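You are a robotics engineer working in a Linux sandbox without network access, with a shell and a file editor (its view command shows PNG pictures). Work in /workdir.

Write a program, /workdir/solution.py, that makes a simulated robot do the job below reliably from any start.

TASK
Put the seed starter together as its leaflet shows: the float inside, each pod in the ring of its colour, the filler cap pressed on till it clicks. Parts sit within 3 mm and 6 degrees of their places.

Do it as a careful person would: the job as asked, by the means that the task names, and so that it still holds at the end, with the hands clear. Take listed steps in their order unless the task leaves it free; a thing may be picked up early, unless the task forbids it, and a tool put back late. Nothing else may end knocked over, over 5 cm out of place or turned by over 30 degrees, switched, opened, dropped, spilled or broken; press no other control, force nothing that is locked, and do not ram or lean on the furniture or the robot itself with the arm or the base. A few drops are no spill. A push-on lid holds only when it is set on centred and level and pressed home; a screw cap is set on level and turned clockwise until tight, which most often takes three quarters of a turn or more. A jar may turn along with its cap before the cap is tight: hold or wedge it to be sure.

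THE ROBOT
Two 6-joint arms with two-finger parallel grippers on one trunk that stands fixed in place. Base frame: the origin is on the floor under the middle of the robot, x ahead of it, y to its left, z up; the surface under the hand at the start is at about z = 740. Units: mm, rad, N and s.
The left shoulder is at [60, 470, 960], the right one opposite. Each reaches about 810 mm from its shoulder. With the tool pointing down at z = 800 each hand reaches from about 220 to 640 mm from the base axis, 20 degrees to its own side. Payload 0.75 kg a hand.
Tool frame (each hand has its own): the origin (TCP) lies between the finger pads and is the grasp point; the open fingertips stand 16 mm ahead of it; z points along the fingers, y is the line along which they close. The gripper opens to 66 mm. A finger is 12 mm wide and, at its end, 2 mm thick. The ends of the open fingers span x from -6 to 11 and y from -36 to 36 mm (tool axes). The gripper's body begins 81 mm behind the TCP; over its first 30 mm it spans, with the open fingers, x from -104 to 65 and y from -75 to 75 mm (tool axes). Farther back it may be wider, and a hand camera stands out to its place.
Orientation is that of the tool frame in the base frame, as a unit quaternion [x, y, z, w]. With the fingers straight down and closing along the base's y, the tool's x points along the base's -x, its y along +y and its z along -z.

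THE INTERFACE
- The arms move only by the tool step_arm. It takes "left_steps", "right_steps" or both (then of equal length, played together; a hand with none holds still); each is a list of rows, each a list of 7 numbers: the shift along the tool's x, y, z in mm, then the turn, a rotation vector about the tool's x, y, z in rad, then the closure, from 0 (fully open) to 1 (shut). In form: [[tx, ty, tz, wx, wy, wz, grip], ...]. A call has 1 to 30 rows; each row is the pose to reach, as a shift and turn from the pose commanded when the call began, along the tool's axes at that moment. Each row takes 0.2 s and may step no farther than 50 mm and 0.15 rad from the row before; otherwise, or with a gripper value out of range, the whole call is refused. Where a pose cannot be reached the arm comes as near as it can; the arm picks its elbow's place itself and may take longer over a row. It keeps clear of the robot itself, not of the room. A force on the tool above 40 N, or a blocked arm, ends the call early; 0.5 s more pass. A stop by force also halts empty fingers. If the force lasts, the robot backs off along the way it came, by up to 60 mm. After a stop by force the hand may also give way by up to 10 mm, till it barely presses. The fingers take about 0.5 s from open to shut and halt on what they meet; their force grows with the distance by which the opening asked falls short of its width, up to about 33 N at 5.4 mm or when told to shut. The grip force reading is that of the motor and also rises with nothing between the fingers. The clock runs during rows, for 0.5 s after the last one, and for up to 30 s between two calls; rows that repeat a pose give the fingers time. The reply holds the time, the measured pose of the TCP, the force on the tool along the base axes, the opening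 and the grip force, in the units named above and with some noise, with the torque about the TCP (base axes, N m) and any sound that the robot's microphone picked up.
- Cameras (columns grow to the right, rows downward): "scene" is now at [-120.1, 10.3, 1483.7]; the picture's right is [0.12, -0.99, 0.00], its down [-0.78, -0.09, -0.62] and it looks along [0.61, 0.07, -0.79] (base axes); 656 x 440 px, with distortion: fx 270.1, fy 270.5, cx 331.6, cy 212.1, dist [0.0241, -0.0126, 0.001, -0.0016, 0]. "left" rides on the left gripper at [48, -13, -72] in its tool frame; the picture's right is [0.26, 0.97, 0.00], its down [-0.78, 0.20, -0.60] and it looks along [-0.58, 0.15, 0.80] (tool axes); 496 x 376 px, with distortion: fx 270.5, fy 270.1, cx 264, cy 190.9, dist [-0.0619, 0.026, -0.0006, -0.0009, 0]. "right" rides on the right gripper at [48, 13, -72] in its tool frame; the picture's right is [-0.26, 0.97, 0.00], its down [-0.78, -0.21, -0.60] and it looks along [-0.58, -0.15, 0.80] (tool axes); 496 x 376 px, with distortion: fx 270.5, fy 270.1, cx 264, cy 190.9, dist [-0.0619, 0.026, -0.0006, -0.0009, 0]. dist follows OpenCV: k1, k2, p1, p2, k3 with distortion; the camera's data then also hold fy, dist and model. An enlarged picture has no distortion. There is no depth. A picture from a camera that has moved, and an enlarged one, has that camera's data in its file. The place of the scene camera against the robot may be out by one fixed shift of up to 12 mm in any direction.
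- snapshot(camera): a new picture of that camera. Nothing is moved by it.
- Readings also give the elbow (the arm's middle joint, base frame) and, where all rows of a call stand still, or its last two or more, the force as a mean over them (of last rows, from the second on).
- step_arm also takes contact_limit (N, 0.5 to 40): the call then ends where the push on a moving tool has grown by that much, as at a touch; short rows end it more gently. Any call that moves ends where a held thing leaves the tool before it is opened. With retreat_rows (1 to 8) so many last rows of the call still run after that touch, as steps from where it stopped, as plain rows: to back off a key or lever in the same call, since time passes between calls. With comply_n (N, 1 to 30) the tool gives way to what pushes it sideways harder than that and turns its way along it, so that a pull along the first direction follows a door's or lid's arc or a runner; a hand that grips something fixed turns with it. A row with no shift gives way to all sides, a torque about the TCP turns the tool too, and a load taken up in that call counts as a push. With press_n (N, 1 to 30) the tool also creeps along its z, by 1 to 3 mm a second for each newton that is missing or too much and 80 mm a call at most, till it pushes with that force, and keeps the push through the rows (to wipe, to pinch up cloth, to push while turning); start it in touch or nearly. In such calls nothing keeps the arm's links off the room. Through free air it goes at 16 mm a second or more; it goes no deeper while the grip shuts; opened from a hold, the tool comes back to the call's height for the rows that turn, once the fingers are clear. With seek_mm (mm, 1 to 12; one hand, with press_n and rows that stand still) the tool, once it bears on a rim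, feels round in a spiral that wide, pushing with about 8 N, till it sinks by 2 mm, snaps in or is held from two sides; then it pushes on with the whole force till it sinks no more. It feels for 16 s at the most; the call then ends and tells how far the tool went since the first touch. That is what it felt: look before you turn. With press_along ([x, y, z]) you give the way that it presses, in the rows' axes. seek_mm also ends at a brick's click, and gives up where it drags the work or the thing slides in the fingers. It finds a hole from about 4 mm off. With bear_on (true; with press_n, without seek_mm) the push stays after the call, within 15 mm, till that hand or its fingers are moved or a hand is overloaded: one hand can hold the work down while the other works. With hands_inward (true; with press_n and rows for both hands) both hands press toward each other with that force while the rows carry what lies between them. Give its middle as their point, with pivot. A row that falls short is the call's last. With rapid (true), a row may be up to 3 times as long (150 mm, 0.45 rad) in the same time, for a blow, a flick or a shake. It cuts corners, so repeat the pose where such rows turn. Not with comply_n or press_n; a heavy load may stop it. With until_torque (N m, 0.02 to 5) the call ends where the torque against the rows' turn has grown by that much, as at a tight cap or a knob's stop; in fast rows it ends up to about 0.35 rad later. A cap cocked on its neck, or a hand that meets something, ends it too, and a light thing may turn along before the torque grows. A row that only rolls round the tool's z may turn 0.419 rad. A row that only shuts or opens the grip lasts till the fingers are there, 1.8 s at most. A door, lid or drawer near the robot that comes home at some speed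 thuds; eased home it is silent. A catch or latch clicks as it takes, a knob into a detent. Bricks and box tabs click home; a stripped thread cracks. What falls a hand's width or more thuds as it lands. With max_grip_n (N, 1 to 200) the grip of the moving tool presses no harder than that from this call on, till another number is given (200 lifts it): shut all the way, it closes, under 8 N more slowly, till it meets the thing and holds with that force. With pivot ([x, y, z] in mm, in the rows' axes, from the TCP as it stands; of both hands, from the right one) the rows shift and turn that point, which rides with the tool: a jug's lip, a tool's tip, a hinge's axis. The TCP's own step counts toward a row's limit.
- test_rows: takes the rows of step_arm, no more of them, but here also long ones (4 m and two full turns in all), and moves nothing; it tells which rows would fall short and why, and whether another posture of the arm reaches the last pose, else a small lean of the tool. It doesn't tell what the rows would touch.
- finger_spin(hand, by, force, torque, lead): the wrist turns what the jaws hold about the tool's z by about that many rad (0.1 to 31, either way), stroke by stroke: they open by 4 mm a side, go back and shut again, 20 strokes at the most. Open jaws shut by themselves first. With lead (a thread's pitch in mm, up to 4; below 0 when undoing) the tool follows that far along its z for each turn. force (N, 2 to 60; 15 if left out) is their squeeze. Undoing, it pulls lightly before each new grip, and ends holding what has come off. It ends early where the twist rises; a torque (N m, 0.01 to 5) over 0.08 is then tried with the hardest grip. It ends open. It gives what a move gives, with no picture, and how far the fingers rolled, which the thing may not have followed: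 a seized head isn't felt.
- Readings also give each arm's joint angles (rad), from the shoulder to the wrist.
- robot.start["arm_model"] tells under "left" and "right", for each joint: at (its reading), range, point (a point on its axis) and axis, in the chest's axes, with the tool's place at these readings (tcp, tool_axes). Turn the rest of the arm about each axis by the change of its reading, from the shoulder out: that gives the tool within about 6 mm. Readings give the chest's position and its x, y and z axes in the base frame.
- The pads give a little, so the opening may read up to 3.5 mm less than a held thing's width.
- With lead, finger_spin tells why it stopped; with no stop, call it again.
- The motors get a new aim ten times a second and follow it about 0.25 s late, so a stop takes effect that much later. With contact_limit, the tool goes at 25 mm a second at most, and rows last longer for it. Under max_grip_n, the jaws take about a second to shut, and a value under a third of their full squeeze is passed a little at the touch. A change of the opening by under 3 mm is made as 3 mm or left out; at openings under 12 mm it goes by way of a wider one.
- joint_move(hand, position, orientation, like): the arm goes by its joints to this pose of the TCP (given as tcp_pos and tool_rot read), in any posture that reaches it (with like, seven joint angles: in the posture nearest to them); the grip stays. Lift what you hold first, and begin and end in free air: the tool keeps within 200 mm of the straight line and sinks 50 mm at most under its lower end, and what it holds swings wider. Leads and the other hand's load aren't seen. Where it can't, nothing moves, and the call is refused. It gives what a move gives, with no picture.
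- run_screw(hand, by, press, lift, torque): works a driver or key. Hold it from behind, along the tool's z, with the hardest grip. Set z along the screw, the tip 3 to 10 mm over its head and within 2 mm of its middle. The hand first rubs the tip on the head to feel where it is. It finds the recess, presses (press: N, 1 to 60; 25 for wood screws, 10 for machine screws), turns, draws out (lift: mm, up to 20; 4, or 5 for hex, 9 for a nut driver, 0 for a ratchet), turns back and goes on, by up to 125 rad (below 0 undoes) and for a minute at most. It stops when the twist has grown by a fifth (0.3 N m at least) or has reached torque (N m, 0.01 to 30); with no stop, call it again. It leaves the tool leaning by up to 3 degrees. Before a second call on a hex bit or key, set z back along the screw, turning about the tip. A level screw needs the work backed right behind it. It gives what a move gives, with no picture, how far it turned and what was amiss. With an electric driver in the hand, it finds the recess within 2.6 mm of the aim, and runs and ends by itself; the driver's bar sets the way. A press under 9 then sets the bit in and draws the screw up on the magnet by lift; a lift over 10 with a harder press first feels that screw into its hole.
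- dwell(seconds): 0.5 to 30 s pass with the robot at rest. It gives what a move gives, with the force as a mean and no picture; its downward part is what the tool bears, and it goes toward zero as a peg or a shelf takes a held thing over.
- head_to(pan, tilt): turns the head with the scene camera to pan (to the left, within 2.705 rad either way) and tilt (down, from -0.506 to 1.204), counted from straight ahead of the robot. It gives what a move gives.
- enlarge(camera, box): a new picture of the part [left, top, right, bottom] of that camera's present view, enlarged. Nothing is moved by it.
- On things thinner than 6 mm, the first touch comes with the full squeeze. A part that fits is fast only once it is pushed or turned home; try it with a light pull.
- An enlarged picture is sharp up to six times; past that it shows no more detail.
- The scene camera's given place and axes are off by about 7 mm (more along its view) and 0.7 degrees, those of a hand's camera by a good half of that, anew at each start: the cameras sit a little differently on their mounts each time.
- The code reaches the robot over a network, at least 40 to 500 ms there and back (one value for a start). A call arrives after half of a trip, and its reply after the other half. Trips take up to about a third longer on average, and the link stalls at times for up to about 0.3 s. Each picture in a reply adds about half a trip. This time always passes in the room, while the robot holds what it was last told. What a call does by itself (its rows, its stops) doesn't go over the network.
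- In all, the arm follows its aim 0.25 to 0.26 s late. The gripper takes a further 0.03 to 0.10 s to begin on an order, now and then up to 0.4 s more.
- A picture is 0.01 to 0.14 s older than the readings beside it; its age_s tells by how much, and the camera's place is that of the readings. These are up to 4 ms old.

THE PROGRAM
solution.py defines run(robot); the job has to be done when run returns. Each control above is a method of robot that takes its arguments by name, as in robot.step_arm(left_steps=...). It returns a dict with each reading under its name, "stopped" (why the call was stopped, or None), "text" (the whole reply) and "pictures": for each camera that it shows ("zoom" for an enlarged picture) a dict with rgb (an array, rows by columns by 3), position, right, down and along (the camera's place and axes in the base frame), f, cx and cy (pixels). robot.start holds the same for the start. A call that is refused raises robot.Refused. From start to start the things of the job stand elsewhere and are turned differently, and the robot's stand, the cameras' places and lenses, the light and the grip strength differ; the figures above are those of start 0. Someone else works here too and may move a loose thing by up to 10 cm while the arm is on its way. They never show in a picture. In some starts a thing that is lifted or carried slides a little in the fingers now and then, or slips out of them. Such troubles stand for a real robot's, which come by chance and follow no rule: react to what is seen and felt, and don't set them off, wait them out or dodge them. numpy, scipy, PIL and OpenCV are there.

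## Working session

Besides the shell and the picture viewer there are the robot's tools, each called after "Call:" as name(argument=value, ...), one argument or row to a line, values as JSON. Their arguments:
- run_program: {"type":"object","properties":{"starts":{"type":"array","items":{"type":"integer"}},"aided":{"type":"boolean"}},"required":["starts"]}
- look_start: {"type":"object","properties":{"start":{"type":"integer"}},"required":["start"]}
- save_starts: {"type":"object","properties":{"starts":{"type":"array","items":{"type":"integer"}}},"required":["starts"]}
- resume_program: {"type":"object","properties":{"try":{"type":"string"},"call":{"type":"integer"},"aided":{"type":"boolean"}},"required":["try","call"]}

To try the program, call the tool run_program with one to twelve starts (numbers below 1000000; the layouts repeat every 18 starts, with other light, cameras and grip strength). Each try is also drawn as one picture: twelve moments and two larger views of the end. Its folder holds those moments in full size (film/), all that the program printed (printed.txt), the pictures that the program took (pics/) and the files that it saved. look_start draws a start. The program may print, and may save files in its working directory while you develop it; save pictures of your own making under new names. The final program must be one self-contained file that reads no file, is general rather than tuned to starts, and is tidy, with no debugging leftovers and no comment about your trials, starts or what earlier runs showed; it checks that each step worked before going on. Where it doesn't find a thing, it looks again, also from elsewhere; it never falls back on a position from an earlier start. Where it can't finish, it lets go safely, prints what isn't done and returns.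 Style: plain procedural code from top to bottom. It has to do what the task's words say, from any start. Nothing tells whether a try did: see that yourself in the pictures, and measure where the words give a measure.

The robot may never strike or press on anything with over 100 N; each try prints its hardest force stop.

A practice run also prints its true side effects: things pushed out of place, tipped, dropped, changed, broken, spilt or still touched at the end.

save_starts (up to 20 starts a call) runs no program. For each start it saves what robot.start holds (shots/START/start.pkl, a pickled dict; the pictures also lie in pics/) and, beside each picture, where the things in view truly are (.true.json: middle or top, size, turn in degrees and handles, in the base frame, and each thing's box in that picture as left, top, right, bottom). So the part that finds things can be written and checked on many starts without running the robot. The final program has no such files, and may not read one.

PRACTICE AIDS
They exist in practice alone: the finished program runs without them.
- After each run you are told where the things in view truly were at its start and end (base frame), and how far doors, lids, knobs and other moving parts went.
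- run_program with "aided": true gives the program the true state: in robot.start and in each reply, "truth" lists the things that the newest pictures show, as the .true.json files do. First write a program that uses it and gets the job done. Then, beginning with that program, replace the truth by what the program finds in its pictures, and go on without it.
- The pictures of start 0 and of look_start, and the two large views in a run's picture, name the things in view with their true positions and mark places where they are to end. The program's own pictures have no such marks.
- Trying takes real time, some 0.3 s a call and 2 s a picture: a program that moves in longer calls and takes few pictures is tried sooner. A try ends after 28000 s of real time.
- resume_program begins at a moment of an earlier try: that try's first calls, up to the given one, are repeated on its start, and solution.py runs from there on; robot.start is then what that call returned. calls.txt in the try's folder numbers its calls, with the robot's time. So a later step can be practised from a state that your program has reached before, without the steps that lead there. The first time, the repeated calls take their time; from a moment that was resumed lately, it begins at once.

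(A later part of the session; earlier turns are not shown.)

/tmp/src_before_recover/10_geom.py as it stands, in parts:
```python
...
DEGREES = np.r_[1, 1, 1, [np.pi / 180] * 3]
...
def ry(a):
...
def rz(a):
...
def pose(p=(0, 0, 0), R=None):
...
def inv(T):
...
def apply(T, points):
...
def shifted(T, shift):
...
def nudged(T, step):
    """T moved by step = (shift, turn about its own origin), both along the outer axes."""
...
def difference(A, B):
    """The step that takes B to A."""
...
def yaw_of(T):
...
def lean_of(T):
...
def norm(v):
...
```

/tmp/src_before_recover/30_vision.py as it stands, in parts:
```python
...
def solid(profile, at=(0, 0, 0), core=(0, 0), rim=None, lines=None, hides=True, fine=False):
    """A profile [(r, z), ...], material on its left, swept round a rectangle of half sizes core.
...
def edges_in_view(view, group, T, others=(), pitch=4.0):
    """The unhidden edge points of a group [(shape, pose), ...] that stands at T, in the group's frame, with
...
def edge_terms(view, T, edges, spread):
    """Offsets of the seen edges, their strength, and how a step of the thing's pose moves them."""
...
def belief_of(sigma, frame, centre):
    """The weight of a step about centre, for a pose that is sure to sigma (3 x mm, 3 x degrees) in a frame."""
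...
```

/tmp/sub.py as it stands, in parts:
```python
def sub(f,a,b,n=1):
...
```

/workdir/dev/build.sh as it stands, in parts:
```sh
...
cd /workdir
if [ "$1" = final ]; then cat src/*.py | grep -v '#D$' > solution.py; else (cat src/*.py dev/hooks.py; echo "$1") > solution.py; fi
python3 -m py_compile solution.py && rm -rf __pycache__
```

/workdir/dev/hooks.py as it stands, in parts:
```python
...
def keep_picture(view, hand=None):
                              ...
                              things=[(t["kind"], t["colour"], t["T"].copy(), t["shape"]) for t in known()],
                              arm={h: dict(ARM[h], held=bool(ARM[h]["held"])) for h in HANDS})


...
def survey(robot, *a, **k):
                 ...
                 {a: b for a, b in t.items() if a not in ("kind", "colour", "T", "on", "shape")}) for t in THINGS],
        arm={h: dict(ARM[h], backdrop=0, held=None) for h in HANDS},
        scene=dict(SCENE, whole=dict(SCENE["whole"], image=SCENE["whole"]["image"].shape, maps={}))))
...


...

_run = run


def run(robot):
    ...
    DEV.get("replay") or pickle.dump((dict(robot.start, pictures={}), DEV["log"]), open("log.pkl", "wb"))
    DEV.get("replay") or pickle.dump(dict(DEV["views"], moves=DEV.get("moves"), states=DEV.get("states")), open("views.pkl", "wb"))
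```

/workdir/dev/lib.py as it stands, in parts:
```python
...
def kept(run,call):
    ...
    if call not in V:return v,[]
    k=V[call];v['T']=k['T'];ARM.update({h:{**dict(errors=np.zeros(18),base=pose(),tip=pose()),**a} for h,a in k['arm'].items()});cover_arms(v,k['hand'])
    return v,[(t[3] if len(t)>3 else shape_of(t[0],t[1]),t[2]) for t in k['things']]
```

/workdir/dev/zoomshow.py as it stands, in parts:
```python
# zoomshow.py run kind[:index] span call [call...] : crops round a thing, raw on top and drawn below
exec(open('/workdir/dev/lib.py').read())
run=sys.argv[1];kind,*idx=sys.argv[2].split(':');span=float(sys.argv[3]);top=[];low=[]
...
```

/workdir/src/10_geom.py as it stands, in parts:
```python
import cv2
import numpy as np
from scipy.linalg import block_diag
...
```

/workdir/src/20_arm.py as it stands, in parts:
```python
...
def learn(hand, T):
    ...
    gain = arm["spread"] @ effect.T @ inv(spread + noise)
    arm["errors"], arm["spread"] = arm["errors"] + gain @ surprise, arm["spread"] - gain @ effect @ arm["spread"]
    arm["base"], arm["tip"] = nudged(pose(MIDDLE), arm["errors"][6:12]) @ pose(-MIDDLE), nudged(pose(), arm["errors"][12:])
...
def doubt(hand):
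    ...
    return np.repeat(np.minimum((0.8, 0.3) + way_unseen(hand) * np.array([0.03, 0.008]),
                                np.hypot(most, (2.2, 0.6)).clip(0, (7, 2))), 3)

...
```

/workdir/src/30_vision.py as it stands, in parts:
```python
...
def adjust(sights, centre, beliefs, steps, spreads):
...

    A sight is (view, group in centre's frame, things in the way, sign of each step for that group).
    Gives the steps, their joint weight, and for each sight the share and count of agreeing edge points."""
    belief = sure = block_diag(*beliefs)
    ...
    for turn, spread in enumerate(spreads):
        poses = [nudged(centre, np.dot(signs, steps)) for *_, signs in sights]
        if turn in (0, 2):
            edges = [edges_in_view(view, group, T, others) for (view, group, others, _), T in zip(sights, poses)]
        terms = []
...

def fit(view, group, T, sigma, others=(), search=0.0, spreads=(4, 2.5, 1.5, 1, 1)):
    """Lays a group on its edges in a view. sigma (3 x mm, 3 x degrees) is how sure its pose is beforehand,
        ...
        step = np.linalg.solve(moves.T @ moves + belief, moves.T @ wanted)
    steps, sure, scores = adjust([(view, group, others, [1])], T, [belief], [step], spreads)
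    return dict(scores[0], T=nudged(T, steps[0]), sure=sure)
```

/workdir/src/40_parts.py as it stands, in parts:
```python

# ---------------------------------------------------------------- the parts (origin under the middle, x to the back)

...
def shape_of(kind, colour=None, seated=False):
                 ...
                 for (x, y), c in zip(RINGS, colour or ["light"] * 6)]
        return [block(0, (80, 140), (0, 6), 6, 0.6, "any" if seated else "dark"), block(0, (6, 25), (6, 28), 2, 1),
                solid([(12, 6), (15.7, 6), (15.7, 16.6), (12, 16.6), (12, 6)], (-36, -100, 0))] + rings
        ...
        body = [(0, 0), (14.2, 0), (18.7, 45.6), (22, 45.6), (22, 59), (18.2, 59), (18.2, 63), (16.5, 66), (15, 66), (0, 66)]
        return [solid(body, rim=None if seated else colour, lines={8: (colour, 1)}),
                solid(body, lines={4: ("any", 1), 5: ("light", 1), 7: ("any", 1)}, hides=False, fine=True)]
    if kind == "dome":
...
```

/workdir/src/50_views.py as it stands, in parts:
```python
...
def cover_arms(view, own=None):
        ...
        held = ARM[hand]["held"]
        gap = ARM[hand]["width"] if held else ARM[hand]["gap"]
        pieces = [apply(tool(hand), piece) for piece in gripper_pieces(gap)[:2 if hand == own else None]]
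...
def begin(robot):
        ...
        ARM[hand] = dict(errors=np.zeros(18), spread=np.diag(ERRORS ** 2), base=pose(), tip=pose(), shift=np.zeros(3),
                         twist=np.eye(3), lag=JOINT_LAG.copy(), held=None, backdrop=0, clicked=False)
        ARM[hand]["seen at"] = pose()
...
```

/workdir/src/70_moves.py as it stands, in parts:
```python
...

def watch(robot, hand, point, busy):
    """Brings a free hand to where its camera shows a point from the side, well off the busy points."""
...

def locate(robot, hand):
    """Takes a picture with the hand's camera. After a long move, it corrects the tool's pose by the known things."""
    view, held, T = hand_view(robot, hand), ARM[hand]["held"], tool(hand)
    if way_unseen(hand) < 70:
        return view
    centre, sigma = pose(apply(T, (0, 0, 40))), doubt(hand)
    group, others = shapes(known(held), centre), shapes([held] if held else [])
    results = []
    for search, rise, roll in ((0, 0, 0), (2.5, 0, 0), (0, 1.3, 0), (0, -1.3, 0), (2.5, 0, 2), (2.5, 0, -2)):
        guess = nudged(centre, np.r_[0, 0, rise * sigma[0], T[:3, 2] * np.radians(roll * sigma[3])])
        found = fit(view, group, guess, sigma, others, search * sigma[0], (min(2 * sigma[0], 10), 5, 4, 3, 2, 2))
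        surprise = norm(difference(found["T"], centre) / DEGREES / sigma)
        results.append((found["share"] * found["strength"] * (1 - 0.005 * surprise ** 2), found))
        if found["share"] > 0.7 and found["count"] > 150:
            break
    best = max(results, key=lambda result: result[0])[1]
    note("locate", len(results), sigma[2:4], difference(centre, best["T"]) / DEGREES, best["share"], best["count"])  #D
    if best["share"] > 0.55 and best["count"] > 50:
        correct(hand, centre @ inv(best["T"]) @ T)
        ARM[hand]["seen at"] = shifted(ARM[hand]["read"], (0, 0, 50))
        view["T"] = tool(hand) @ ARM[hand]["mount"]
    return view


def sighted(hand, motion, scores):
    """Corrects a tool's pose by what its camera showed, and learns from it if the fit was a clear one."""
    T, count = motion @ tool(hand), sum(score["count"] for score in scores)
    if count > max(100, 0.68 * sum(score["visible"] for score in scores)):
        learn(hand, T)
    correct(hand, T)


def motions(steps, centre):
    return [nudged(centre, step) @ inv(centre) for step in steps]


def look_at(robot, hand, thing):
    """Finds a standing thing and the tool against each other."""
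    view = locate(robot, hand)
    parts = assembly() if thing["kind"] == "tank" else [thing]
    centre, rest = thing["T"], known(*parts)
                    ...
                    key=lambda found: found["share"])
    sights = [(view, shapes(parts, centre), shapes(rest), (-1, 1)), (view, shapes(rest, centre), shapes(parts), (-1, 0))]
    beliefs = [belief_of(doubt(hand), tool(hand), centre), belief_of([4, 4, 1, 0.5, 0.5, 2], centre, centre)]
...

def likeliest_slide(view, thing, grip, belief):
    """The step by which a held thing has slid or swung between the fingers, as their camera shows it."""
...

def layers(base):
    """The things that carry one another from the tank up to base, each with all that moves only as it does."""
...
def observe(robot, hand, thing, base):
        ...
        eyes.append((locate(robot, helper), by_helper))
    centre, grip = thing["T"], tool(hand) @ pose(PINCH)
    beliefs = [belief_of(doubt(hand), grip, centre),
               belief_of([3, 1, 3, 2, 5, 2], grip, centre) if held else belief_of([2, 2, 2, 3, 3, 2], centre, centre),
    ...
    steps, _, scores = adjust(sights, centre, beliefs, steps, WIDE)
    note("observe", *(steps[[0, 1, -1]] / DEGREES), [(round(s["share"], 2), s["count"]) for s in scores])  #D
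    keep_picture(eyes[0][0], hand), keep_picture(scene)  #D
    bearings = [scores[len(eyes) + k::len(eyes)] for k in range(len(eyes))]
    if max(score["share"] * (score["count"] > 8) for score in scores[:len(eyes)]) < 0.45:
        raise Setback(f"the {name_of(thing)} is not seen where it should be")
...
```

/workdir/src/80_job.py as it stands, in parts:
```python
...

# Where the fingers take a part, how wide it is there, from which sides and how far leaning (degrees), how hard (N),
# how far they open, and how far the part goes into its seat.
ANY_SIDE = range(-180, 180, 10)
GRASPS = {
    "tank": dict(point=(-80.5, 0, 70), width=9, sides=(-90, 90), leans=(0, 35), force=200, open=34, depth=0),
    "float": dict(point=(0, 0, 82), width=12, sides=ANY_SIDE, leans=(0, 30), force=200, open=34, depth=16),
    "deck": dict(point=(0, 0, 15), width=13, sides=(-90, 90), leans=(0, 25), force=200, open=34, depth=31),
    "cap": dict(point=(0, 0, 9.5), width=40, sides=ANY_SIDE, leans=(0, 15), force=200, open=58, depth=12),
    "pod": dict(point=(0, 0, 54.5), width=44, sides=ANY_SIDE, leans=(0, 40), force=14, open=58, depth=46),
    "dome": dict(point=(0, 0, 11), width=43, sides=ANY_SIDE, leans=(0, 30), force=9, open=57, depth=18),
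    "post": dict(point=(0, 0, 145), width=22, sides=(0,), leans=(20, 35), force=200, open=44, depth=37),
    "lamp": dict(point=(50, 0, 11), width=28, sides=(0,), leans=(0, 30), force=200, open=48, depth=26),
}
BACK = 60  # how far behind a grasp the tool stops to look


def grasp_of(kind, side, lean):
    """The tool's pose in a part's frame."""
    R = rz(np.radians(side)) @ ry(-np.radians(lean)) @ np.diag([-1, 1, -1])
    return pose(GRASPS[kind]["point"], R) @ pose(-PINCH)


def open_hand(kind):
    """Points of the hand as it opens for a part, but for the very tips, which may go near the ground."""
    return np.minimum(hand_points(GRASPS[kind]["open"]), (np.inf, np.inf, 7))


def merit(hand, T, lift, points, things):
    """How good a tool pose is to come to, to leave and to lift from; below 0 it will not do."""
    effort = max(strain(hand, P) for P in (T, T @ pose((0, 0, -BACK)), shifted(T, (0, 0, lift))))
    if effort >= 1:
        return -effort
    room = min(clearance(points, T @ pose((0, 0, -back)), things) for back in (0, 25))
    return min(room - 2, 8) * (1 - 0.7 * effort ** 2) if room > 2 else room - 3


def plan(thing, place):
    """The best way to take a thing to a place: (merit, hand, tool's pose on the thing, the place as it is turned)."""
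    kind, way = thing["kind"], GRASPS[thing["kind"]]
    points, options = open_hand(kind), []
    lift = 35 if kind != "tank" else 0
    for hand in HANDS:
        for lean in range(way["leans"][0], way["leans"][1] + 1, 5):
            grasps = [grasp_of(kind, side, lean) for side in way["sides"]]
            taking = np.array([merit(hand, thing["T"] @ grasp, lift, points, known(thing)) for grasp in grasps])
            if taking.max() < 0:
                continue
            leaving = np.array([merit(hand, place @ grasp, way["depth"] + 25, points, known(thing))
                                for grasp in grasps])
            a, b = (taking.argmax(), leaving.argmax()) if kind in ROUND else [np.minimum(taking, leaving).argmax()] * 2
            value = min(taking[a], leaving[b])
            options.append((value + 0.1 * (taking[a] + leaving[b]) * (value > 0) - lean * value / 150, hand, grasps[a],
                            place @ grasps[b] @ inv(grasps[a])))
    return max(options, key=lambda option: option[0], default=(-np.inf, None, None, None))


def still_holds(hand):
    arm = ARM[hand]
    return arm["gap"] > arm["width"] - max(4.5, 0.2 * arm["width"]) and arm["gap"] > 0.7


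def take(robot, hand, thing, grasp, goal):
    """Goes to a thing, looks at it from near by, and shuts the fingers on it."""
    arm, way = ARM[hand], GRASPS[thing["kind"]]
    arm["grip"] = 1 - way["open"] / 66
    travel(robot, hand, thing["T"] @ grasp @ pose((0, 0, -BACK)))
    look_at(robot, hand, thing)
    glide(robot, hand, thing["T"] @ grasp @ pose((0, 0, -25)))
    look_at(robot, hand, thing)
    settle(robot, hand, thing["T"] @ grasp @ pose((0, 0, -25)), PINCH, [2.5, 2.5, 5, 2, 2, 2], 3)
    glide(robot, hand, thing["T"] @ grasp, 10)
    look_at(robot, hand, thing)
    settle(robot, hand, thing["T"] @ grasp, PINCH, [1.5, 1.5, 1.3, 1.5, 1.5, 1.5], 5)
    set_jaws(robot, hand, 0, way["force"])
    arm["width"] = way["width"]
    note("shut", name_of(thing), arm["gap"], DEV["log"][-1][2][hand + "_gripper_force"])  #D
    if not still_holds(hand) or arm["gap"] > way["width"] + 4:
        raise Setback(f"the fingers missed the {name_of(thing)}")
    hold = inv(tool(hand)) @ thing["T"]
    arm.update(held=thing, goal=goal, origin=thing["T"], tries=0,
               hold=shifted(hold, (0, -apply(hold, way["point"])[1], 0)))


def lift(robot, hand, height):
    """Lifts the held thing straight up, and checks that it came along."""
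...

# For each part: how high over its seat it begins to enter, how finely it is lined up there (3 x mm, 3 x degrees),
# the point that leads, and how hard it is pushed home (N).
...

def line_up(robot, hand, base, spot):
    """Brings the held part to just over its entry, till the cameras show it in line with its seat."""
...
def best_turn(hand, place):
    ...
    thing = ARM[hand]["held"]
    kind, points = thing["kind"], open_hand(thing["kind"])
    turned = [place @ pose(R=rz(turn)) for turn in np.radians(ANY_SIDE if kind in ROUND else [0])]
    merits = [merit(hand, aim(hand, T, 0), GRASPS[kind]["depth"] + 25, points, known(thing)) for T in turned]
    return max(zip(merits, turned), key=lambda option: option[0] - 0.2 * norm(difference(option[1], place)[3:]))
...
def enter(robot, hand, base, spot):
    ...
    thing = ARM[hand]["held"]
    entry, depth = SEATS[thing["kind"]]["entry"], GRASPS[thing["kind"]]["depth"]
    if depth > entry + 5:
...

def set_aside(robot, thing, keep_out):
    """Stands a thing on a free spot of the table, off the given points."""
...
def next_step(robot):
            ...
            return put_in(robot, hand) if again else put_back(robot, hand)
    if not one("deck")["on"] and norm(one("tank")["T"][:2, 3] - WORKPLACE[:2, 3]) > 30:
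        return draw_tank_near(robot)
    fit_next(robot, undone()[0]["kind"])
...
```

View /workdir/pics/a.png

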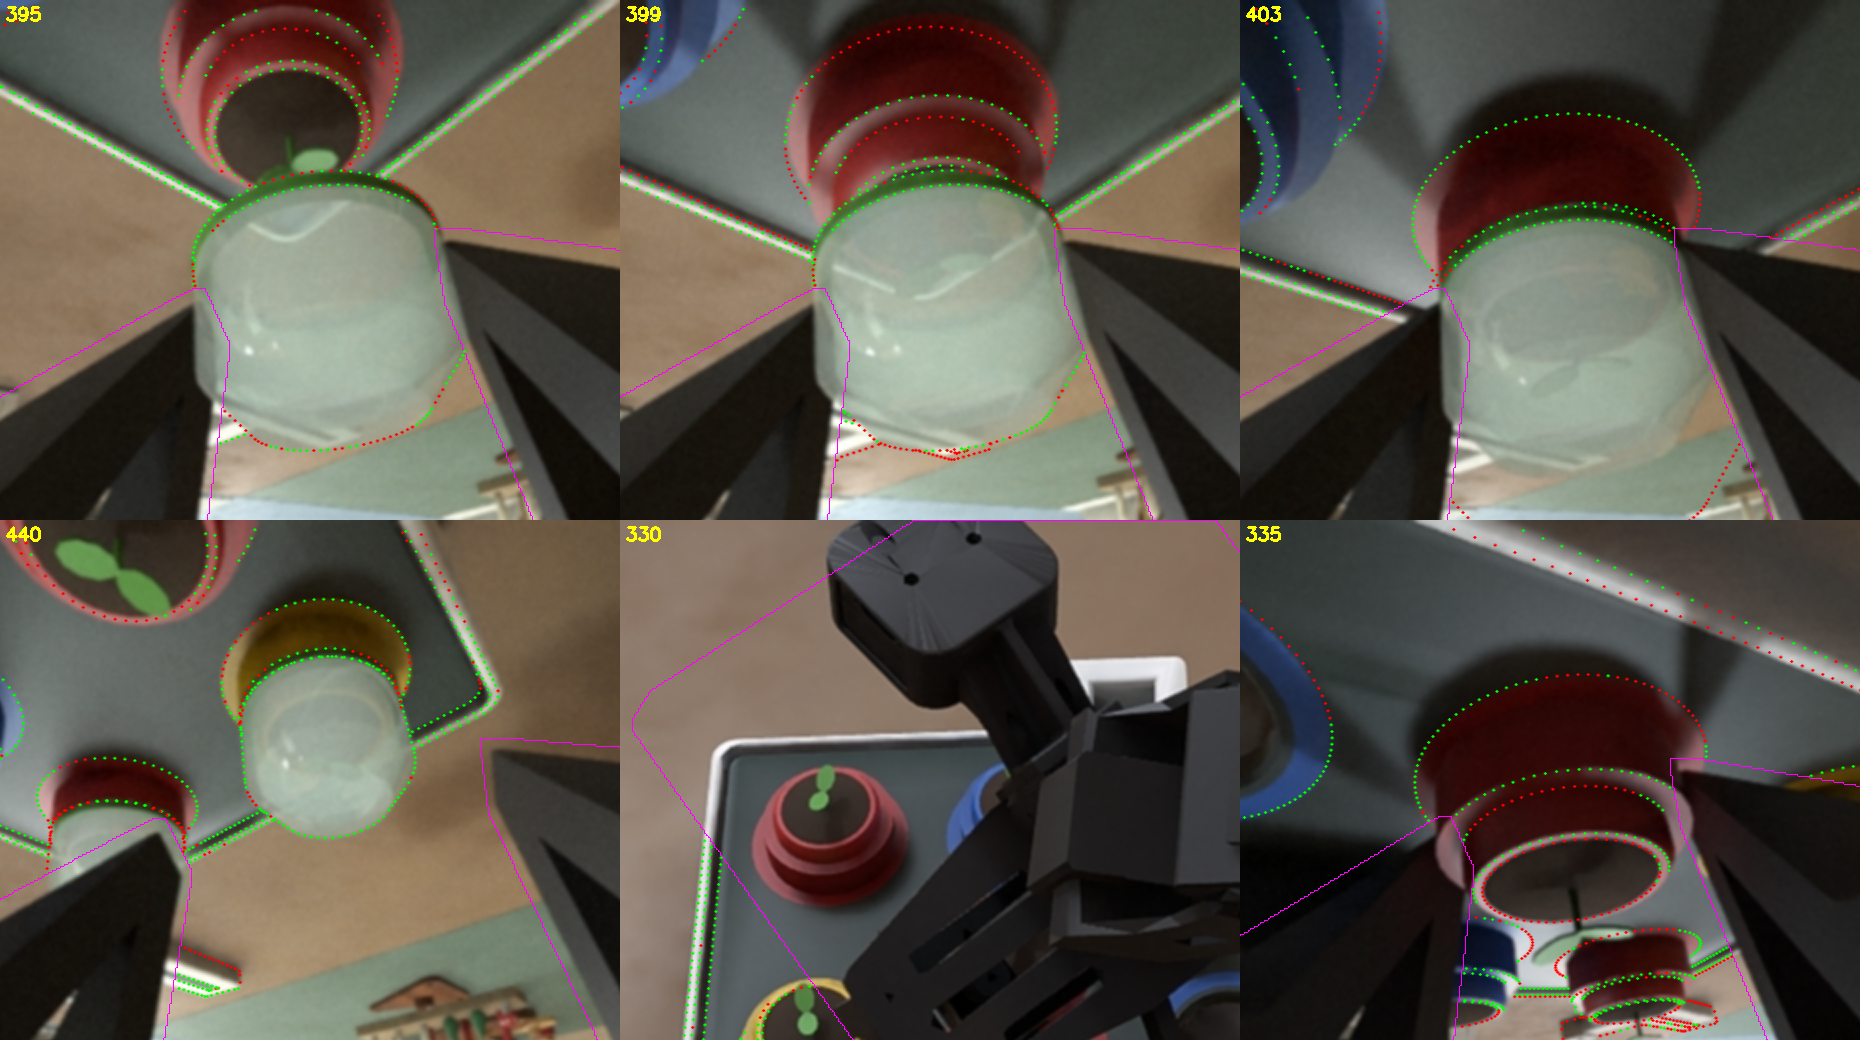

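```bash
cd /workdir; cat > /tmp/e.py <<'EOF'
exec(open('/tmp/sub.py').read())
# --- vision
sub('src/30_vision.py','''    A sight is (view, group in centre's frame, things in the way, sign of each step for that group).
''','''    A sight is (view, group in centre's frame, things in the way, sign of each step for that group, and how many
    pixels off its edges may be).
''')
sub('src/30_vision.py','for *_, signs in sights]','for *_, signs, _ in sights]')
between('src/30_vision.py','            edges = [edges_in_view(view, group, T, others) for','def fit(','''            edges = [edges_in_view(view, group, T, others) for (view, group, others, *_), T in zip(sights, poses)]
        terms = []
        for (view, *_, signs, widest), T, seen in zip(sights, poses, edges):
            reach = min(spread, widest)
            offsets, strength, moves = edge_terms(view, T, seen, reach) if len(seen[0]) > 3 else \\
                (np.zeros(0), np.zeros(0), np.zeros((0, 6)))
            terms.append((offsets, strength, np.kron(signs, moves), np.full(len(offsets), reach)))
        offsets, strength, moves, reach = [np.concatenate(column) for column in zip(*terms)]
        trust = np.concatenate([np.full(len(term[0]), 2.0 * 60 / max(len(term[0]), 60)) for term in terms])
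        step = np.zeros(steps.size)
        for _ in range(4):
            w = trust * np.minimum(strength / 0.4, 1) ** 2 / (1 + ((offsets - moves @ step) / (0.8 * reach)) ** 2) ** 2
            sure = moves.T @ (moves * w[:, None]) + belief
            step = np.linalg.solve(sure, moves.T @ (w * offsets) - belief @ steps.ravel())
        steps += step.reshape(-1, 6)
    scores = []
    for offsets, strength, moves, reach in terms:
        agree = (np.abs(offsets - moves @ step) < 1.2 * reach) * np.minimum(2 * (strength / 0.4) ** 2, 1)
        total = max(len(agree), 1)
        scores.append(dict(share=agree.sum() / total, count=int(agree.sum()), strength=agree @ strength / total,
                           visible=len(agree)))
    return steps, sure, scores


''')
sub('src/30_vision.py','adjust([(view, group, others, [1])]','adjust([(view, group, others, [1], np.inf)]')
# --- shapes
sub('src/40_parts.py','"any" if seated else "dark")','None if seated else "dark")')
sub('src/40_parts.py','''lines={8: (colour, 1)}),
                solid(body, lines={4: ("any", 1), 5: ("light", 1), 7: ("any", 1)}''','''lines={8: ("light" if seated else colour, 1)}),
                solid(body, lines={4: ("any", 1), 7: ("any", 1)}''')
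sub('src/20_arm.py','.clip(0, (7, 2))','.clip(0, (9, 3.5))')
sub('src/20_arm.py','''    arm["errors"], arm["spread"] =''','''    arm["sightings"] += 1
    arm["errors"], arm["spread"] =''')
sub('src/50_views.py','backdrop=0, clicked=False)','backdrop=0, clicked=False, sightings=0)')
# --- looking
between('src/70_moves.py','def watch(','# -------','''def vantages(hand, point, headings, leans, ways, up=0.0):
    """Tool poses from which its camera shows a point, so far up from the middle of its picture: (how far, pose)."""
    points, found = hand_points(66), []
    for heading, lean, way in product(headings, leans, ways):
        R = rz(heading) @ ry(-np.radians(lean)) @ np.diag([-1, 1, -1])
        T = pose(point, R) @ pose(-apply(ARM[hand]["mount"], (0, -up * way, way)))
        if strain(hand, T) < 0.9 and clearance(points, T, known(*in_hands())) > 30:
            found.append((way - lean, T))
    return [T for _, T in sorted(found, key=lambda option: option[0])]


def watch(robot, hand, point, busy):
    """Brings a free hand to where its camera shows a point from the side, well off the busy points."""
    points, busy = hand_points(66), cKDTree(busy)
    for T in vantages(hand, point, [-np.sign(SHOULDER[hand][1]) * np.pi / 2], (10, 20, 30), range(170, 330, 20)):
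        if busy.query(apply(T, points))[0].min() > 45:
            ARM[hand]["grip"] = 0.0
            return travel(robot, hand, T)


def look_over(robot, hand, point, leans=(0, 15, 30)):
    """Brings a free hand to where its camera shows the table round a point. Tells whether it could."""
    heading = np.arctan2(*(point - SHOULDER[hand])[1::-1])
    options = [T for T in vantages(hand, point, [heading], leans, range(260, 460, 30), 0.3) if T[2, 3] > TABLE + 160]
    if options:
        ARM[hand]["grip"] = 0.0
        travel(robot, hand, options[0])
    return bool(options)


''')
sub('src/10_geom.py','import cv2\n','from itertools import product\n\nimport cv2\n')
between('src/70_moves.py','def locate(','def motions(','''def locate(robot, hand):
    """Takes a picture with the hand's camera, and corrects the tool's pose by the known things in it."""
    view, held, T = hand_view(robot, hand), ARM[hand]["held"], tool(hand)
    centre, sigma = pose(apply(T, (0, 0, 20))), doubt(hand)
    group, others = shapes(known(held), centre), shapes([held] if held else [])
    shift, turn = max(sigma[0], 2.5), np.radians(max(sigma[3], 0.8))
    results = []
    for search, rise, roll in ((0, 0, 0), (1, 0, 0), (0, 1.3, 0), (0, -1.3, 0), (1, 0, 1.3), (1, 0, -1.3), (1, 0, 2.6),
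                               (1, 0, -2.6)):
        guess = nudged(centre, np.r_[0, 0, rise * shift, T[:3, 2] * roll * turn])
        found = fit(view, group, guess, sigma, others, search * 2.5 * np.hypot(shift, 300 * turn),
                    (min(2 * shift, 10), 5, 4, 3, 2, 2))
        surprise = norm(difference(found["T"], centre) / np.repeat([shift, turn], 3))
        results.append((found["share"] * found["strength"] * (1 - 0.01 * surprise ** 2), found))
        if found["share"] > 0.75 and found["count"] > 100 * len(results) ** 0.5 or found["visible"] < 30:
            break
    best = max(results, key=lambda result: result[0])[1]
    note("locate", len(results), sigma[2:4], difference(centre, best["T"]) / DEGREES, best["share"], best["count"])  #D
    view["score"] = best
    if best["share"] > 0.55 and best["count"] > 50:
        correct(hand, centre @ inv(best["T"]) @ T)
        ARM[hand]["seen at"] = shifted(ARM[hand]["read"], (0, 0, min(norm(ARM[hand]["read"][:3, 3]) * 0 + 30 * sigma[0], 50)))
        view["T"] = tool(hand) @ ARM[hand]["mount"]
    return view


def sighted(hand, motion, scores):
    """Corrects a tool's pose by what its camera showed, and learns from it if the fit was a clear one."""
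    T, count = motion @ tool(hand), sum(score["count"] for score in scores)
    if count > max(100, 0.65 * sum(score["visible"] for score in scores)):
        learn(hand, T)
    correct(hand, T)


def get_bearings(robot, hand):
    """Learns an arm's errors from well above the table, before it comes near anything."""
    large = [thing["T"][:3, 3] for thing in known() if thing["kind"] in ("tank", "deck", "tray", "lamp")]
    large.sort(key=lambda point: norm(point - SHOULDER[hand]))
    for point, leans in zip(large * 2, [(0, 10), (30, 20)] * 3):
        if ARM[hand]["sightings"] < 3 and look_over(robot, hand, point, leans):
            view = locate(robot, hand)
            sighted(hand, pose(), [view["score"]])
            keep_picture(view, hand)  #D
    park(robot, hand)
    if not ARM[hand]["sightings"]:
        raise Setback(f"the {hand} hand's camera does not show the things as it should")


''')
sub('src/70_moves.py','min(norm(ARM[hand]["read"][:3, 3]) * 0 + 30 * sigma[0], 50)','min(15 * sigma[0], 50)')
sub('src/70_moves.py','''    sights = [(view, shapes(parts, centre), shapes(rest), (-1, 1)), (view, shapes(rest, centre), shapes(parts), (-1, 0))]''','''    sights = [(view, shapes(parts, centre), shapes(rest), (-1, 1), 3),
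              (view, shapes(rest, centre), shapes(parts), (-1, 0), 3)]''')
between('src/70_moves.py','def likeliest_slide(','def layers(','''SLIDE = np.array([3, 1, 3, 2, 5, 2])  # how a held thing may slide and swing between the fingers


def slide_seen(view, thing, grip):
    """The step by which a held thing has slid or swung between the fingers, if their camera clearly shows one."""
    centre = thing["T"]
    sight, belief = (view, shapes([thing], centre), (), [1], np.inf), belief_of(SLIDE, grip, centre)
    results = []
    for guess in [None, *product((0,), (0, -6, 6, -12, 12), (0,)), (-5, 0, 0), (5, 0, 0), (0, 0, 9), (0, 0, -9)]:
        along, rise, swing = guess or (0, 0, 0)
        start = nudged(grip, np.r_[grip[:3, 0] * along + (0, 0, rise), grip[:3, 1] * np.radians(swing)])
        steps, _, (score,) = adjust([sight], centre, [belief], [difference(start @ inv(grip) @ centre, centre)],
                                    (5, 3, 2, 1.5, 1) if guess else (2, 1.5, 1))
        evidence = score["visible"] * (score["strength"] - 0.1) * (1 - 0.004 * steps[0] @ belief @ steps[0])
        results.append((evidence * (1 if guess else 1.25), steps[0]))
        if not guess and score["share"] > 0.75:
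            break
    note("  slides", [round(r[0]) for r in results])  #D
    return max(results, key=lambda result: result[0])[1]


''')
between('src/70_moves.py','''    centre, grip = thing["T"], tool(hand) @ pose(PINCH)
    beliefs = [belief_of(doubt(hand), grip''','''    note("observe"''','''    grip = tool(hand) @ pose(PINCH)
    if held:
        thing["T"] = nudged(thing["T"], slide_seen(eyes[0][0], thing, grip))
        arm["hold"] = inv(tool(hand)) @ thing["T"]
    centre = thing["T"]
    beliefs = [belief_of(doubt(hand), grip, centre),
               belief_of(0.6 * SLIDE, grip, centre) if held else belief_of([2, 2, 2, 3, 3, 2], centre, centre),
               belief_of(doubt(helper), tool(helper), centre),
               *[belief_of(PLAY[group[0]["kind"]], group[0]["T"], centre) for group in groups]]
    sights = [(view, shapes([thing], centre), shapes(known(thing)), held * by_tool + by_slide - eye_moves, widest)
              for (view, eye_moves), widest in zip(eyes, (2 if held else 6, 5, 8))]
    sights += [(view, shapes(group, centre), shapes(known(*group)), moves - eye_moves, widest)
               for group, moves in zip(groups, by_group) for (view, eye_moves), widest in zip(eyes, (3, 2, 4))]
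    steps, _, scores = adjust(sights, centre, beliefs, np.zeros((len(beliefs), 6)), WIDE)
''')
sub('src/70_moves.py','''for score in scores[:len(eyes)]) < 0.45:''','''for score in scores[:len(eyes)]) < 0.4:''')
# --- grasps
between('src/80_job.py','# Where the fingers take a part','def open_hand(','''ANY_SIDE = range(-180, 180, 10)
BACK = 60  # how far behind a grasp the tool stops to look


def way(point, width, spare, sides, leans, force=200):
    """Where the fingers take a part, how wide it is there and how much wider they open, from which sides and
    how far leaning (degrees), and how hard (N)."""
    return dict(point=point, width=width, open=width + spare, sides=sides, leans=range(leans[0], leans[1] + 1, 5),
                force=force)


# The ways to take each part, the best first.
WAYS = {
    "tank": [way((-80.5, 0, 70), 9, 25, (-90, 90), (0, 35)), way((108, 0, 62), 47, 16, (0,), (0, 25))],
    "float": [way((0, 0, 82), 12, 22, ANY_SIDE, (0, 30))],
    "deck": [way((0, 0, 15), 13, 21, (-90, 90), (0, 25))],
    "cap": [way((0, 0, 9.5), 40, 18, ANY_SIDE, (0, 15))],
    "pod": [way((0, 0, 54.5), 44, 14, ANY_SIDE, (0, 40), 14)],
    "dome": [way((0, 0, 11), 43, 14, ANY_SIDE, (0, 30), 9)],
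    "post": [way((0, 0, 145), 22, 22, (0,), (20, 45)), way((0, 0, 120), 22, 22, (0, 180), (35, 55)),
             way((0, 0, 145), 16, 22, (-90, 90), (20, 45))],
    "lamp": [way((50, 0, 11), 28, 20, (0,), (0, 30)), way((42, 0, 11), 28, 20, (0, 180), (0, 50)),
             way((0, 0, 11), 50, 15, (-90, 90), (0, 30))],
}


def grasp_of(how, side, lean):
    """The tool's pose in a part's frame."""
    R = rz(np.radians(side)) @ ry(-np.radians(lean)) @ np.diag([-1, 1, -1])
    return pose(how["point"], R) @ pose(-PINCH)


''')
between('src/80_job.py','def open_hand(','def merit(','''def open_hand(how):
    """Points of the hand as it opens for a part, but for the very tips, which may go near the ground."""
    return np.minimum(hand_points(how["open"]), (np.inf, np.inf, 7))


''')
between('src/80_job.py','def plan(','def still_holds(','''def plan(thing, place):
    """The best way to take a thing to a place, or None: the hand, the way, the tool's pose on the thing, and the
    place as it is turned."""
    kind, others = thing["kind"], known(thing)
    lifts = (0, 0) if kind == "tank" else (35, SEATS[kind]["depth"] + 25)
    options = []
    for how in WAYS[kind]:
        points = open_hand(how)
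        for hand, lean in product(HANDS, how["leans"]):
            grasps = [grasp_of(how, side, lean) for side in how["sides"]]
            taking = np.array([merit(hand, thing["T"] @ grasp, lifts[0], points, others) for grasp in grasps])
            if taking.max() < 0:
                continue
            leaving = np.array([merit(hand, place @ grasp, lifts[1], points, others) for grasp in grasps])
            a, b = (taking.argmax(), leaving.argmax()) if kind in ROUND else [np.minimum(taking, leaving).argmax()] * 2
            if min(taking[a], leaving[b]) > 0:
                options.append((min(taking[a], leaving[b]) * (1 - lean / 150) + 0.1 * (taking[a] + leaving[b]),
                                dict(hand=hand, how=how, grasp=grasps[a], place=place @ grasps[b] @ inv(grasps[a]))))
        if options:
            value, best = max(options, key=lambda option: option[0])
            note("plan", name_of(thing), thing["T"][:3, 3], value, best["hand"], WAYS[kind].index(how), np.degrees(np.pi - lean_of(best["grasp"])))  #D
            return best
    return None


''')
between('src/80_job.py','def still_holds(','def lift(','''def still_holds(hand):
    width = ARM[hand]["how"]["width"]
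    return ARM[hand]["gap"] > width - max(4.5, 0.2 * width)


def take(robot, thing, hand, how, grasp, goal=None):
    """Goes to a thing, looks at it from near by, and shuts the fingers on it."""
    arm = ARM[hand]
    arm.update(how=how, grip=1 - how["open"] / 66)
    travel(robot, hand, thing["T"] @ grasp @ pose((0, 0, -BACK)))
    look_at(robot, hand, thing)
    glide(robot, hand, thing["T"] @ grasp @ pose((0, 0, -25)))
    look_at(robot, hand, thing)
    settle(robot, hand, thing["T"] @ grasp @ pose((0, 0, -25)), PINCH, [2.5, 2.5, 5, 2, 2, 2], 3)
    glide(robot, hand, thing["T"] @ grasp, 10)
    look_at(robot, hand, thing)
    settle(robot, hand, thing["T"] @ grasp, PINCH, [1.5, 1.5, 1.3, 1.5, 1.5, 1.5], 5)
    set_jaws(robot, hand, 0, how["force"])
    note("shut", name_of(thing), arm["gap"], DEV["log"][-1][2][hand + "_gripper_force"])  #D
    if not still_holds(hand) or arm["gap"] > how["width"] + 4:
        raise Setback(f"the fingers missed the {name_of(thing)}")
    hold = inv(tool(hand)) @ thing["T"]
    arm.update(held=thing, hold=shifted(hold, (0, -apply(hold, how["point"])[1], 0)), goal=goal, origin=thing["T"],
               tries=0)


''')
sub('src/50_views.py','ARM[hand]["width"] if held','ARM[hand]["how"]["width"] if held')
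between('src/80_job.py','# For each part: how high','def line_up(','''# For each part: how high over its seat it may first touch something and where it begins to enter, how finely it is
# lined up there (3 x mm, 3 x degrees), the point that leads, and how hard it is pushed home (N).
SEATS = {
    "float": dict(depth=16, entry=16, leeway=[1.0, 1.0, 2.5, 1.5, 1.5, 3], tip=(0, 0, 0), push=3),
    "deck": dict(depth=31, entry=8, leeway=[0.9, 0.9, 2.5, 0.8, 0.8, 0.35], tip=(0, 0, 0), push=5),
    "cap": dict(depth=11, entry=11, leeway=[0.9, 0.9, 2.5, 2.5, 2.5, 3], tip=(0, 0, 0), push=2),
    "pod": dict(depth=46, entry=46, leeway=[2.0, 2.0, 3.0, 2.5, 2.5, 3], tip=(0, 0, 10), push=3),
    "dome": dict(depth=18, entry=8, leeway=[1.0, 1.0, 2.5, 2.5, 2.5, 3], tip=(0, 0, 0), push=3),
    "post": dict(depth=37, entry=37, leeway=[0.9, 0.9, 2.5, 0.8, 0.8, 1.5], tip=(0, 0, 0), push=2),
    "lamp": dict(depth=26, entry=26, leeway=[0.8, 0.8, 2.5, 1.0, 1.0, 1.0], tip=(104, 0, 0), push=3),
}


''')
s=open('/workdir/src/80_job.py').read()
s=s.replace('GRASPS[kind]["depth"]','SEATS[kind]["depth"]').replace('GRASPS[thing["kind"]]["depth"]','SEATS[thing["kind"]]["depth"]')
s=s.replace('kind, points = thing["kind"], open_hand(thing["kind"])','kind, points = thing["kind"], open_hand(ARM[hand]["how"])').replace('open_hand(kind)','open_hand(arm["how"])')
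open('/workdir/src/80_job.py','w').write(s)
between('src/80_job.py','def set_aside(','ORDER =','''def carry(robot, thing, hand, how, grasp, place):
    take(robot, thing, hand, how, grasp)
    lift(robot, hand, 30)
    set_down(robot, hand, place)


def set_aside(robot, thing, keep_out):
    """Stands a thing on a free spot of the table, off the given points."""
    for spot in free_spots(thing, thing["T"], keep_out):
        planned = plan(thing, spot)
        if planned:
            return carry(robot, thing, **planned)
    raise Setback(f"there is no room to set the {name_of(thing)} aside")


WORKPLACE = pose((310, 14, TABLE))  # where both arms reach all of the tank


def draw_tank_near(robot):
    """Slides the tank to the workplace, or first takes a part out of its way."""
    tank = one("tank")
    step = difference(WORKPLACE, tank["T"])
    swept = np.vstack([apply(nudged(tank["T"], step * s), skin("tank")) for s in np.linspace(0, 1, 12)])
    for thing in known(*assembly()):
        if thing["kind"] in ROUND and distance(swept, [thing]) < 14:
            return set_aside(robot, thing, swept)
    planned = plan(tank, WORKPLACE)
    if not planned:
        raise Setback("the tank cannot be drawn near")
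    hand = planned["hand"]
    take(robot, tank, hand, planned["how"], planned["grasp"])
    before, parts = tank["T"], assembly()[1:]
    try:
        glide(robot, hand, shifted(aim(hand, WORKPLACE, 0), (0, 0, 1)), 12, push=0)
        release(robot, hand)
    finally:
        tank["T"] = pose((*tank["T"][:2, 3], before[2, 3]), rz(yaw_of(tank["T"]) - yaw_of(before)) @ before[:3, :3])
        move_along(parts, tank["T"] @ inv(before))


def fit_next(robot, kind):
    """Takes a part of a kind and sets it in its place. The far places come first, as the hand leans over the rest."""
    options = [(thing, base, place) for thing in known() if thing["kind"] == kind and not thing["on"]
               for base, place in places(thing)]
    options.sort(key=lambda option: norm(option[0]["T"][:2, 3] - SHOULDER["right"][:2]) / 10
                 - norm(option[2][:2, 3] - SHOULDER["right"][:2]))
    for thing, base, place in options:
        planned = plan(thing, place)
        if planned:
            spot = inv(base["T"]) @ planned.pop("place")
            take(robot, thing, goal=(base, spot), **planned)
            lift(robot, planned["hand"], 35)
            return put_in(robot, planned["hand"])
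    if options and norm(difference(one("tank")["T"], WORKPLACE) / DEGREES) > 12:
        return draw_tank_near(robot)
    raise Setback(f"no {kind} can be taken to its place")


''')
sub('src/80_job.py','''    if not one("deck")["on"] and norm(one("tank")["T"][:2, 3] - WORKPLACE[:2, 3]) > 30:
''','''    for hand in HANDS:
        if not ARM[hand]["sightings"]:
            get_bearings(robot, hand)
    if not one("deck")["on"] and norm(difference(one("tank")["T"], WORKPLACE) / DEGREES) > 20:
''')
# --- hooks: states before each look
sub('dev/hooks.py','_run = run\n','''_shape_of = shape_of


def shape_of(*a, **k):
    shape = _shape_of(*a, **k)
    shape[0]["args"] = a, k
    return shape


def _remember(name):
    plain = globals()[name]

    def wrapped(robot, hand, *things):
        index = lambda t: next((i for i, o in enumerate(THINGS) if o is t), None)
        DEV.setdefault("looks", []).append(pickle.dumps(dict(name=name, call=len(DEV["log"]), hand=hand, args=[index(t) for t in things],
            things=[dict(t, shape=t["shape"][0]["args"], on=index(t["on"])) for t in THINGS],
            arm={h: dict(ARM[h], backdrop=0, held=index(ARM[h]["held"]), goal=ARM[h].get("goal") and (index(ARM[h]["goal"][0]), ARM[h]["goal"][1])) for h in HANDS},
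            scene=dict(SCENE, whole=dict(SCENE["whole"], image=SCENE["whole"]["image"].shape, maps={})))))
        return plain(robot, hand, *things)
    globals()[name] = wrapped


_remember("observe"), _remember("look_at")
_run = run
''')
sub('dev/hooks.py','states=DEV.get("states"))','states=DEV.get("states"), looks=DEV.get("looks"))')
sub('dev/hooks.py','backdrop=0, held=None)','backdrop=0, held=None, goal=None)')
sub('dev/hooks.py','held=bool(ARM[h]["held"]))','held=bool(ARM[h]["held"]), goal=None, backdrop=0)')
sub('dev/lib.py',"{**dict(errors=np.zeros(18),base=pose(),tip=pose()),**a}","{**dict(errors=np.zeros(18),base=pose(),tip=pose(),how=dict(width=a.get('width'))),**a}")
EOF
python3 /tmp/e.py && dev/build.sh; cat >> dev/lib.py <<'EOF'
def looks(run):
    return [pickle.loads(x) for x in pickle.load(open(f'/workdir/runs/{run}/views.pkl','rb'))['looks']]
_LOGS={}
def restore(run,s):
    """Sets the program's state to what it was before a look; gives a robot that replays from there."""
    import copy;s=copy.deepcopy(s)
    THINGS[:]=[dict(t,shape=shape_of(*t['shape'][0],**t['shape'][1])) for t in s['things']]
    for t in THINGS:t['on']=None if t['on'] is None else THINGS[t['on']]
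    for h,a in s['arm'].items():ARM[h]=dict(a,held=None if a['held'] is None else THINGS[a['held']],goal=a['goal'] and (THINGS[a['goal'][0]],a['goal'][1]))
    SCENE.update(s['scene']);SCENE['whole']['image']=np.zeros(SCENE['whole']['image'],np.float32)
    if run not in _LOGS:_LOGS[run]=Replay(run)
    r=_LOGS[run];r.i=s['call'];DEV['log']=r.L
    return r,s['hand'],[THINGS[i] for i in s['args']]
EOF
cat > /tmp/a.py <<'EOF'
exec(open('/workdir/dev/lib.py').read())
import time
v,_=kept('020_start23',583 if 0 else max(c for c in pickle.load(open('/workdir/runs/020_start23/views.pkl','rb')) if isinstance(c,int)))
V=pickle.load(open('/workdir/runs/020_start23/views.pkl','rb'));k=V[max(c for c in V if isinstance(c,int))]
THINGS[:]=[dict(kind=t[0],colour=t[1],T=t[2],shape=t[3],on=None) for t in k['things']]
for h in HANDS:ARM[h].update(held=None,errors=np.zeros(18),base=pose(),tip=pose(),shift=np.zeros(3),twist=np.eye(3))
tank=one('tank');parts=[t for t in THINGS if t['kind'] not in('tray','lamp')]
def note(*a):global last;last=a
move_along(parts,WORKPLACE@inv(tank['T']))
lamp=one('lamp');t0=time.time()
for yaw in (-35,-20,0,20,35):
    row=[]
    for y in (260,340,420):
        for x in (620,660,690,720,750):
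            lamp['T']=pose((x,y,740),rz(np.radians(yaw)));p=plan(lamp,tank['T']@pose((0,0,220)))
            row.append(f"{last[5]}/{last[6]:2.0f}" if p else ' -- ')
        row.append('|')
    print(yaw,*row)
post=one('post');print(time.time()-t0)
for dx,dy in ((0,0),(15,15),(25,25),(40,40),(-20,-20),(0,-40)):
    row=[];T=pose((310+dx,14+dy,740));move_along(parts,T@inv(tank['T']))
    for x,y in ((640,-370),(665,-440),(700,-400),(740,-400)):
        post['T']=pose((x,y,744));p=plan(post,T@pose((104,0,40)));row.append(f"{last[4][0]}{last[5]}/{last[6]:2.0f}" if p else ' -- ')
    p=plan(tank,WORKPLACE)
    print(dx,dy,*row,'tank',p and last[3:])
for t in ('left','right'):
    for kind in ('deck','tray','tank','lamp'):
        pt={'deck':(440,370,740),'tray':(630,-290,740),'tank':(500,20,740),'lamp':(660,360,740)}[kind];pt=np.array(pt,float)
        hd=np.arctan2(*(pt-SHOULDER[t])[1::-1])
        print(t,kind,[[T[:3,3].round() for T in vantages(t,pt,[hd],l,range(260,460,30),0.3) if T[2,3]>900][:1] for l in ((0,10),(30,20))])
EOF
python3 /tmp/a.py
```

```text
-35 0/30 0/30 1/45 1/50  --  | 0/30 0/30 1/40 1/50  --  | 0/30 0/30 0/30 1/45  --  |
-20 0/30 0/30 1/40 1/45  --  | 0/30 0/30 0/30 1/45 1/50 | 0/30 0/30 0/30 1/45 1/50 |
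0 0/30 0/30 1/45 1/50  --  | 0/30 0/30 0/30 1/45 1/50 | 0/30 0/30 0/30 1/40 1/45 |
20 0/30 1/40 1/50  --   --  | 0/30 0/30 1/40 1/50  --  | 0/30 0/30 0/30 1/45 1/50 |
35 0/30 1/45 2/30  --   --  | 0/30 0/30 1/45  --   --  | 0/30 0/30 0/30 1/50  --  |
1.6486945152282715
0 0 r0/40 r0/40 r0/45 r0/45 tank (np.float64(3.0345056216722464), 'left', 1, np.float64(0.0))
15 15 r0/45 r0/45 r0/45 r0/45 tank (np.float64(0.7606098004800124), 'left', 1, np.float64(0.0))
25 25 r0/45 r0/45 r0/45 r0/45 tank None
40 40  --   --  r1/50 r1/50 tank None
-20 -20 r0/40 r0/40 r0/40 r0/45 tank (np.float64(1.1598649319943095), 'left', 1, np.float64(4.999999999999995))
0 -40 r0/35 r0/35 r0/40 r0/45 tank None
left deck [[array([400., 371., 921.])], []]
left tray [[], []]
left tank [[array([445.,  63., 911.])], [array([409.,  95., 921.])]]
left lamp [[array([590., 363., 911.])], [array([542., 369., 921.])]]
right deck [[], []]
right tray [[array([ 556., -300.,  912.])], [array([ 509., -311.,  921.])]]
right tank [[array([441., -26., 912.])], [array([407., -60., 921.])]]
right lamp [[], []]
```

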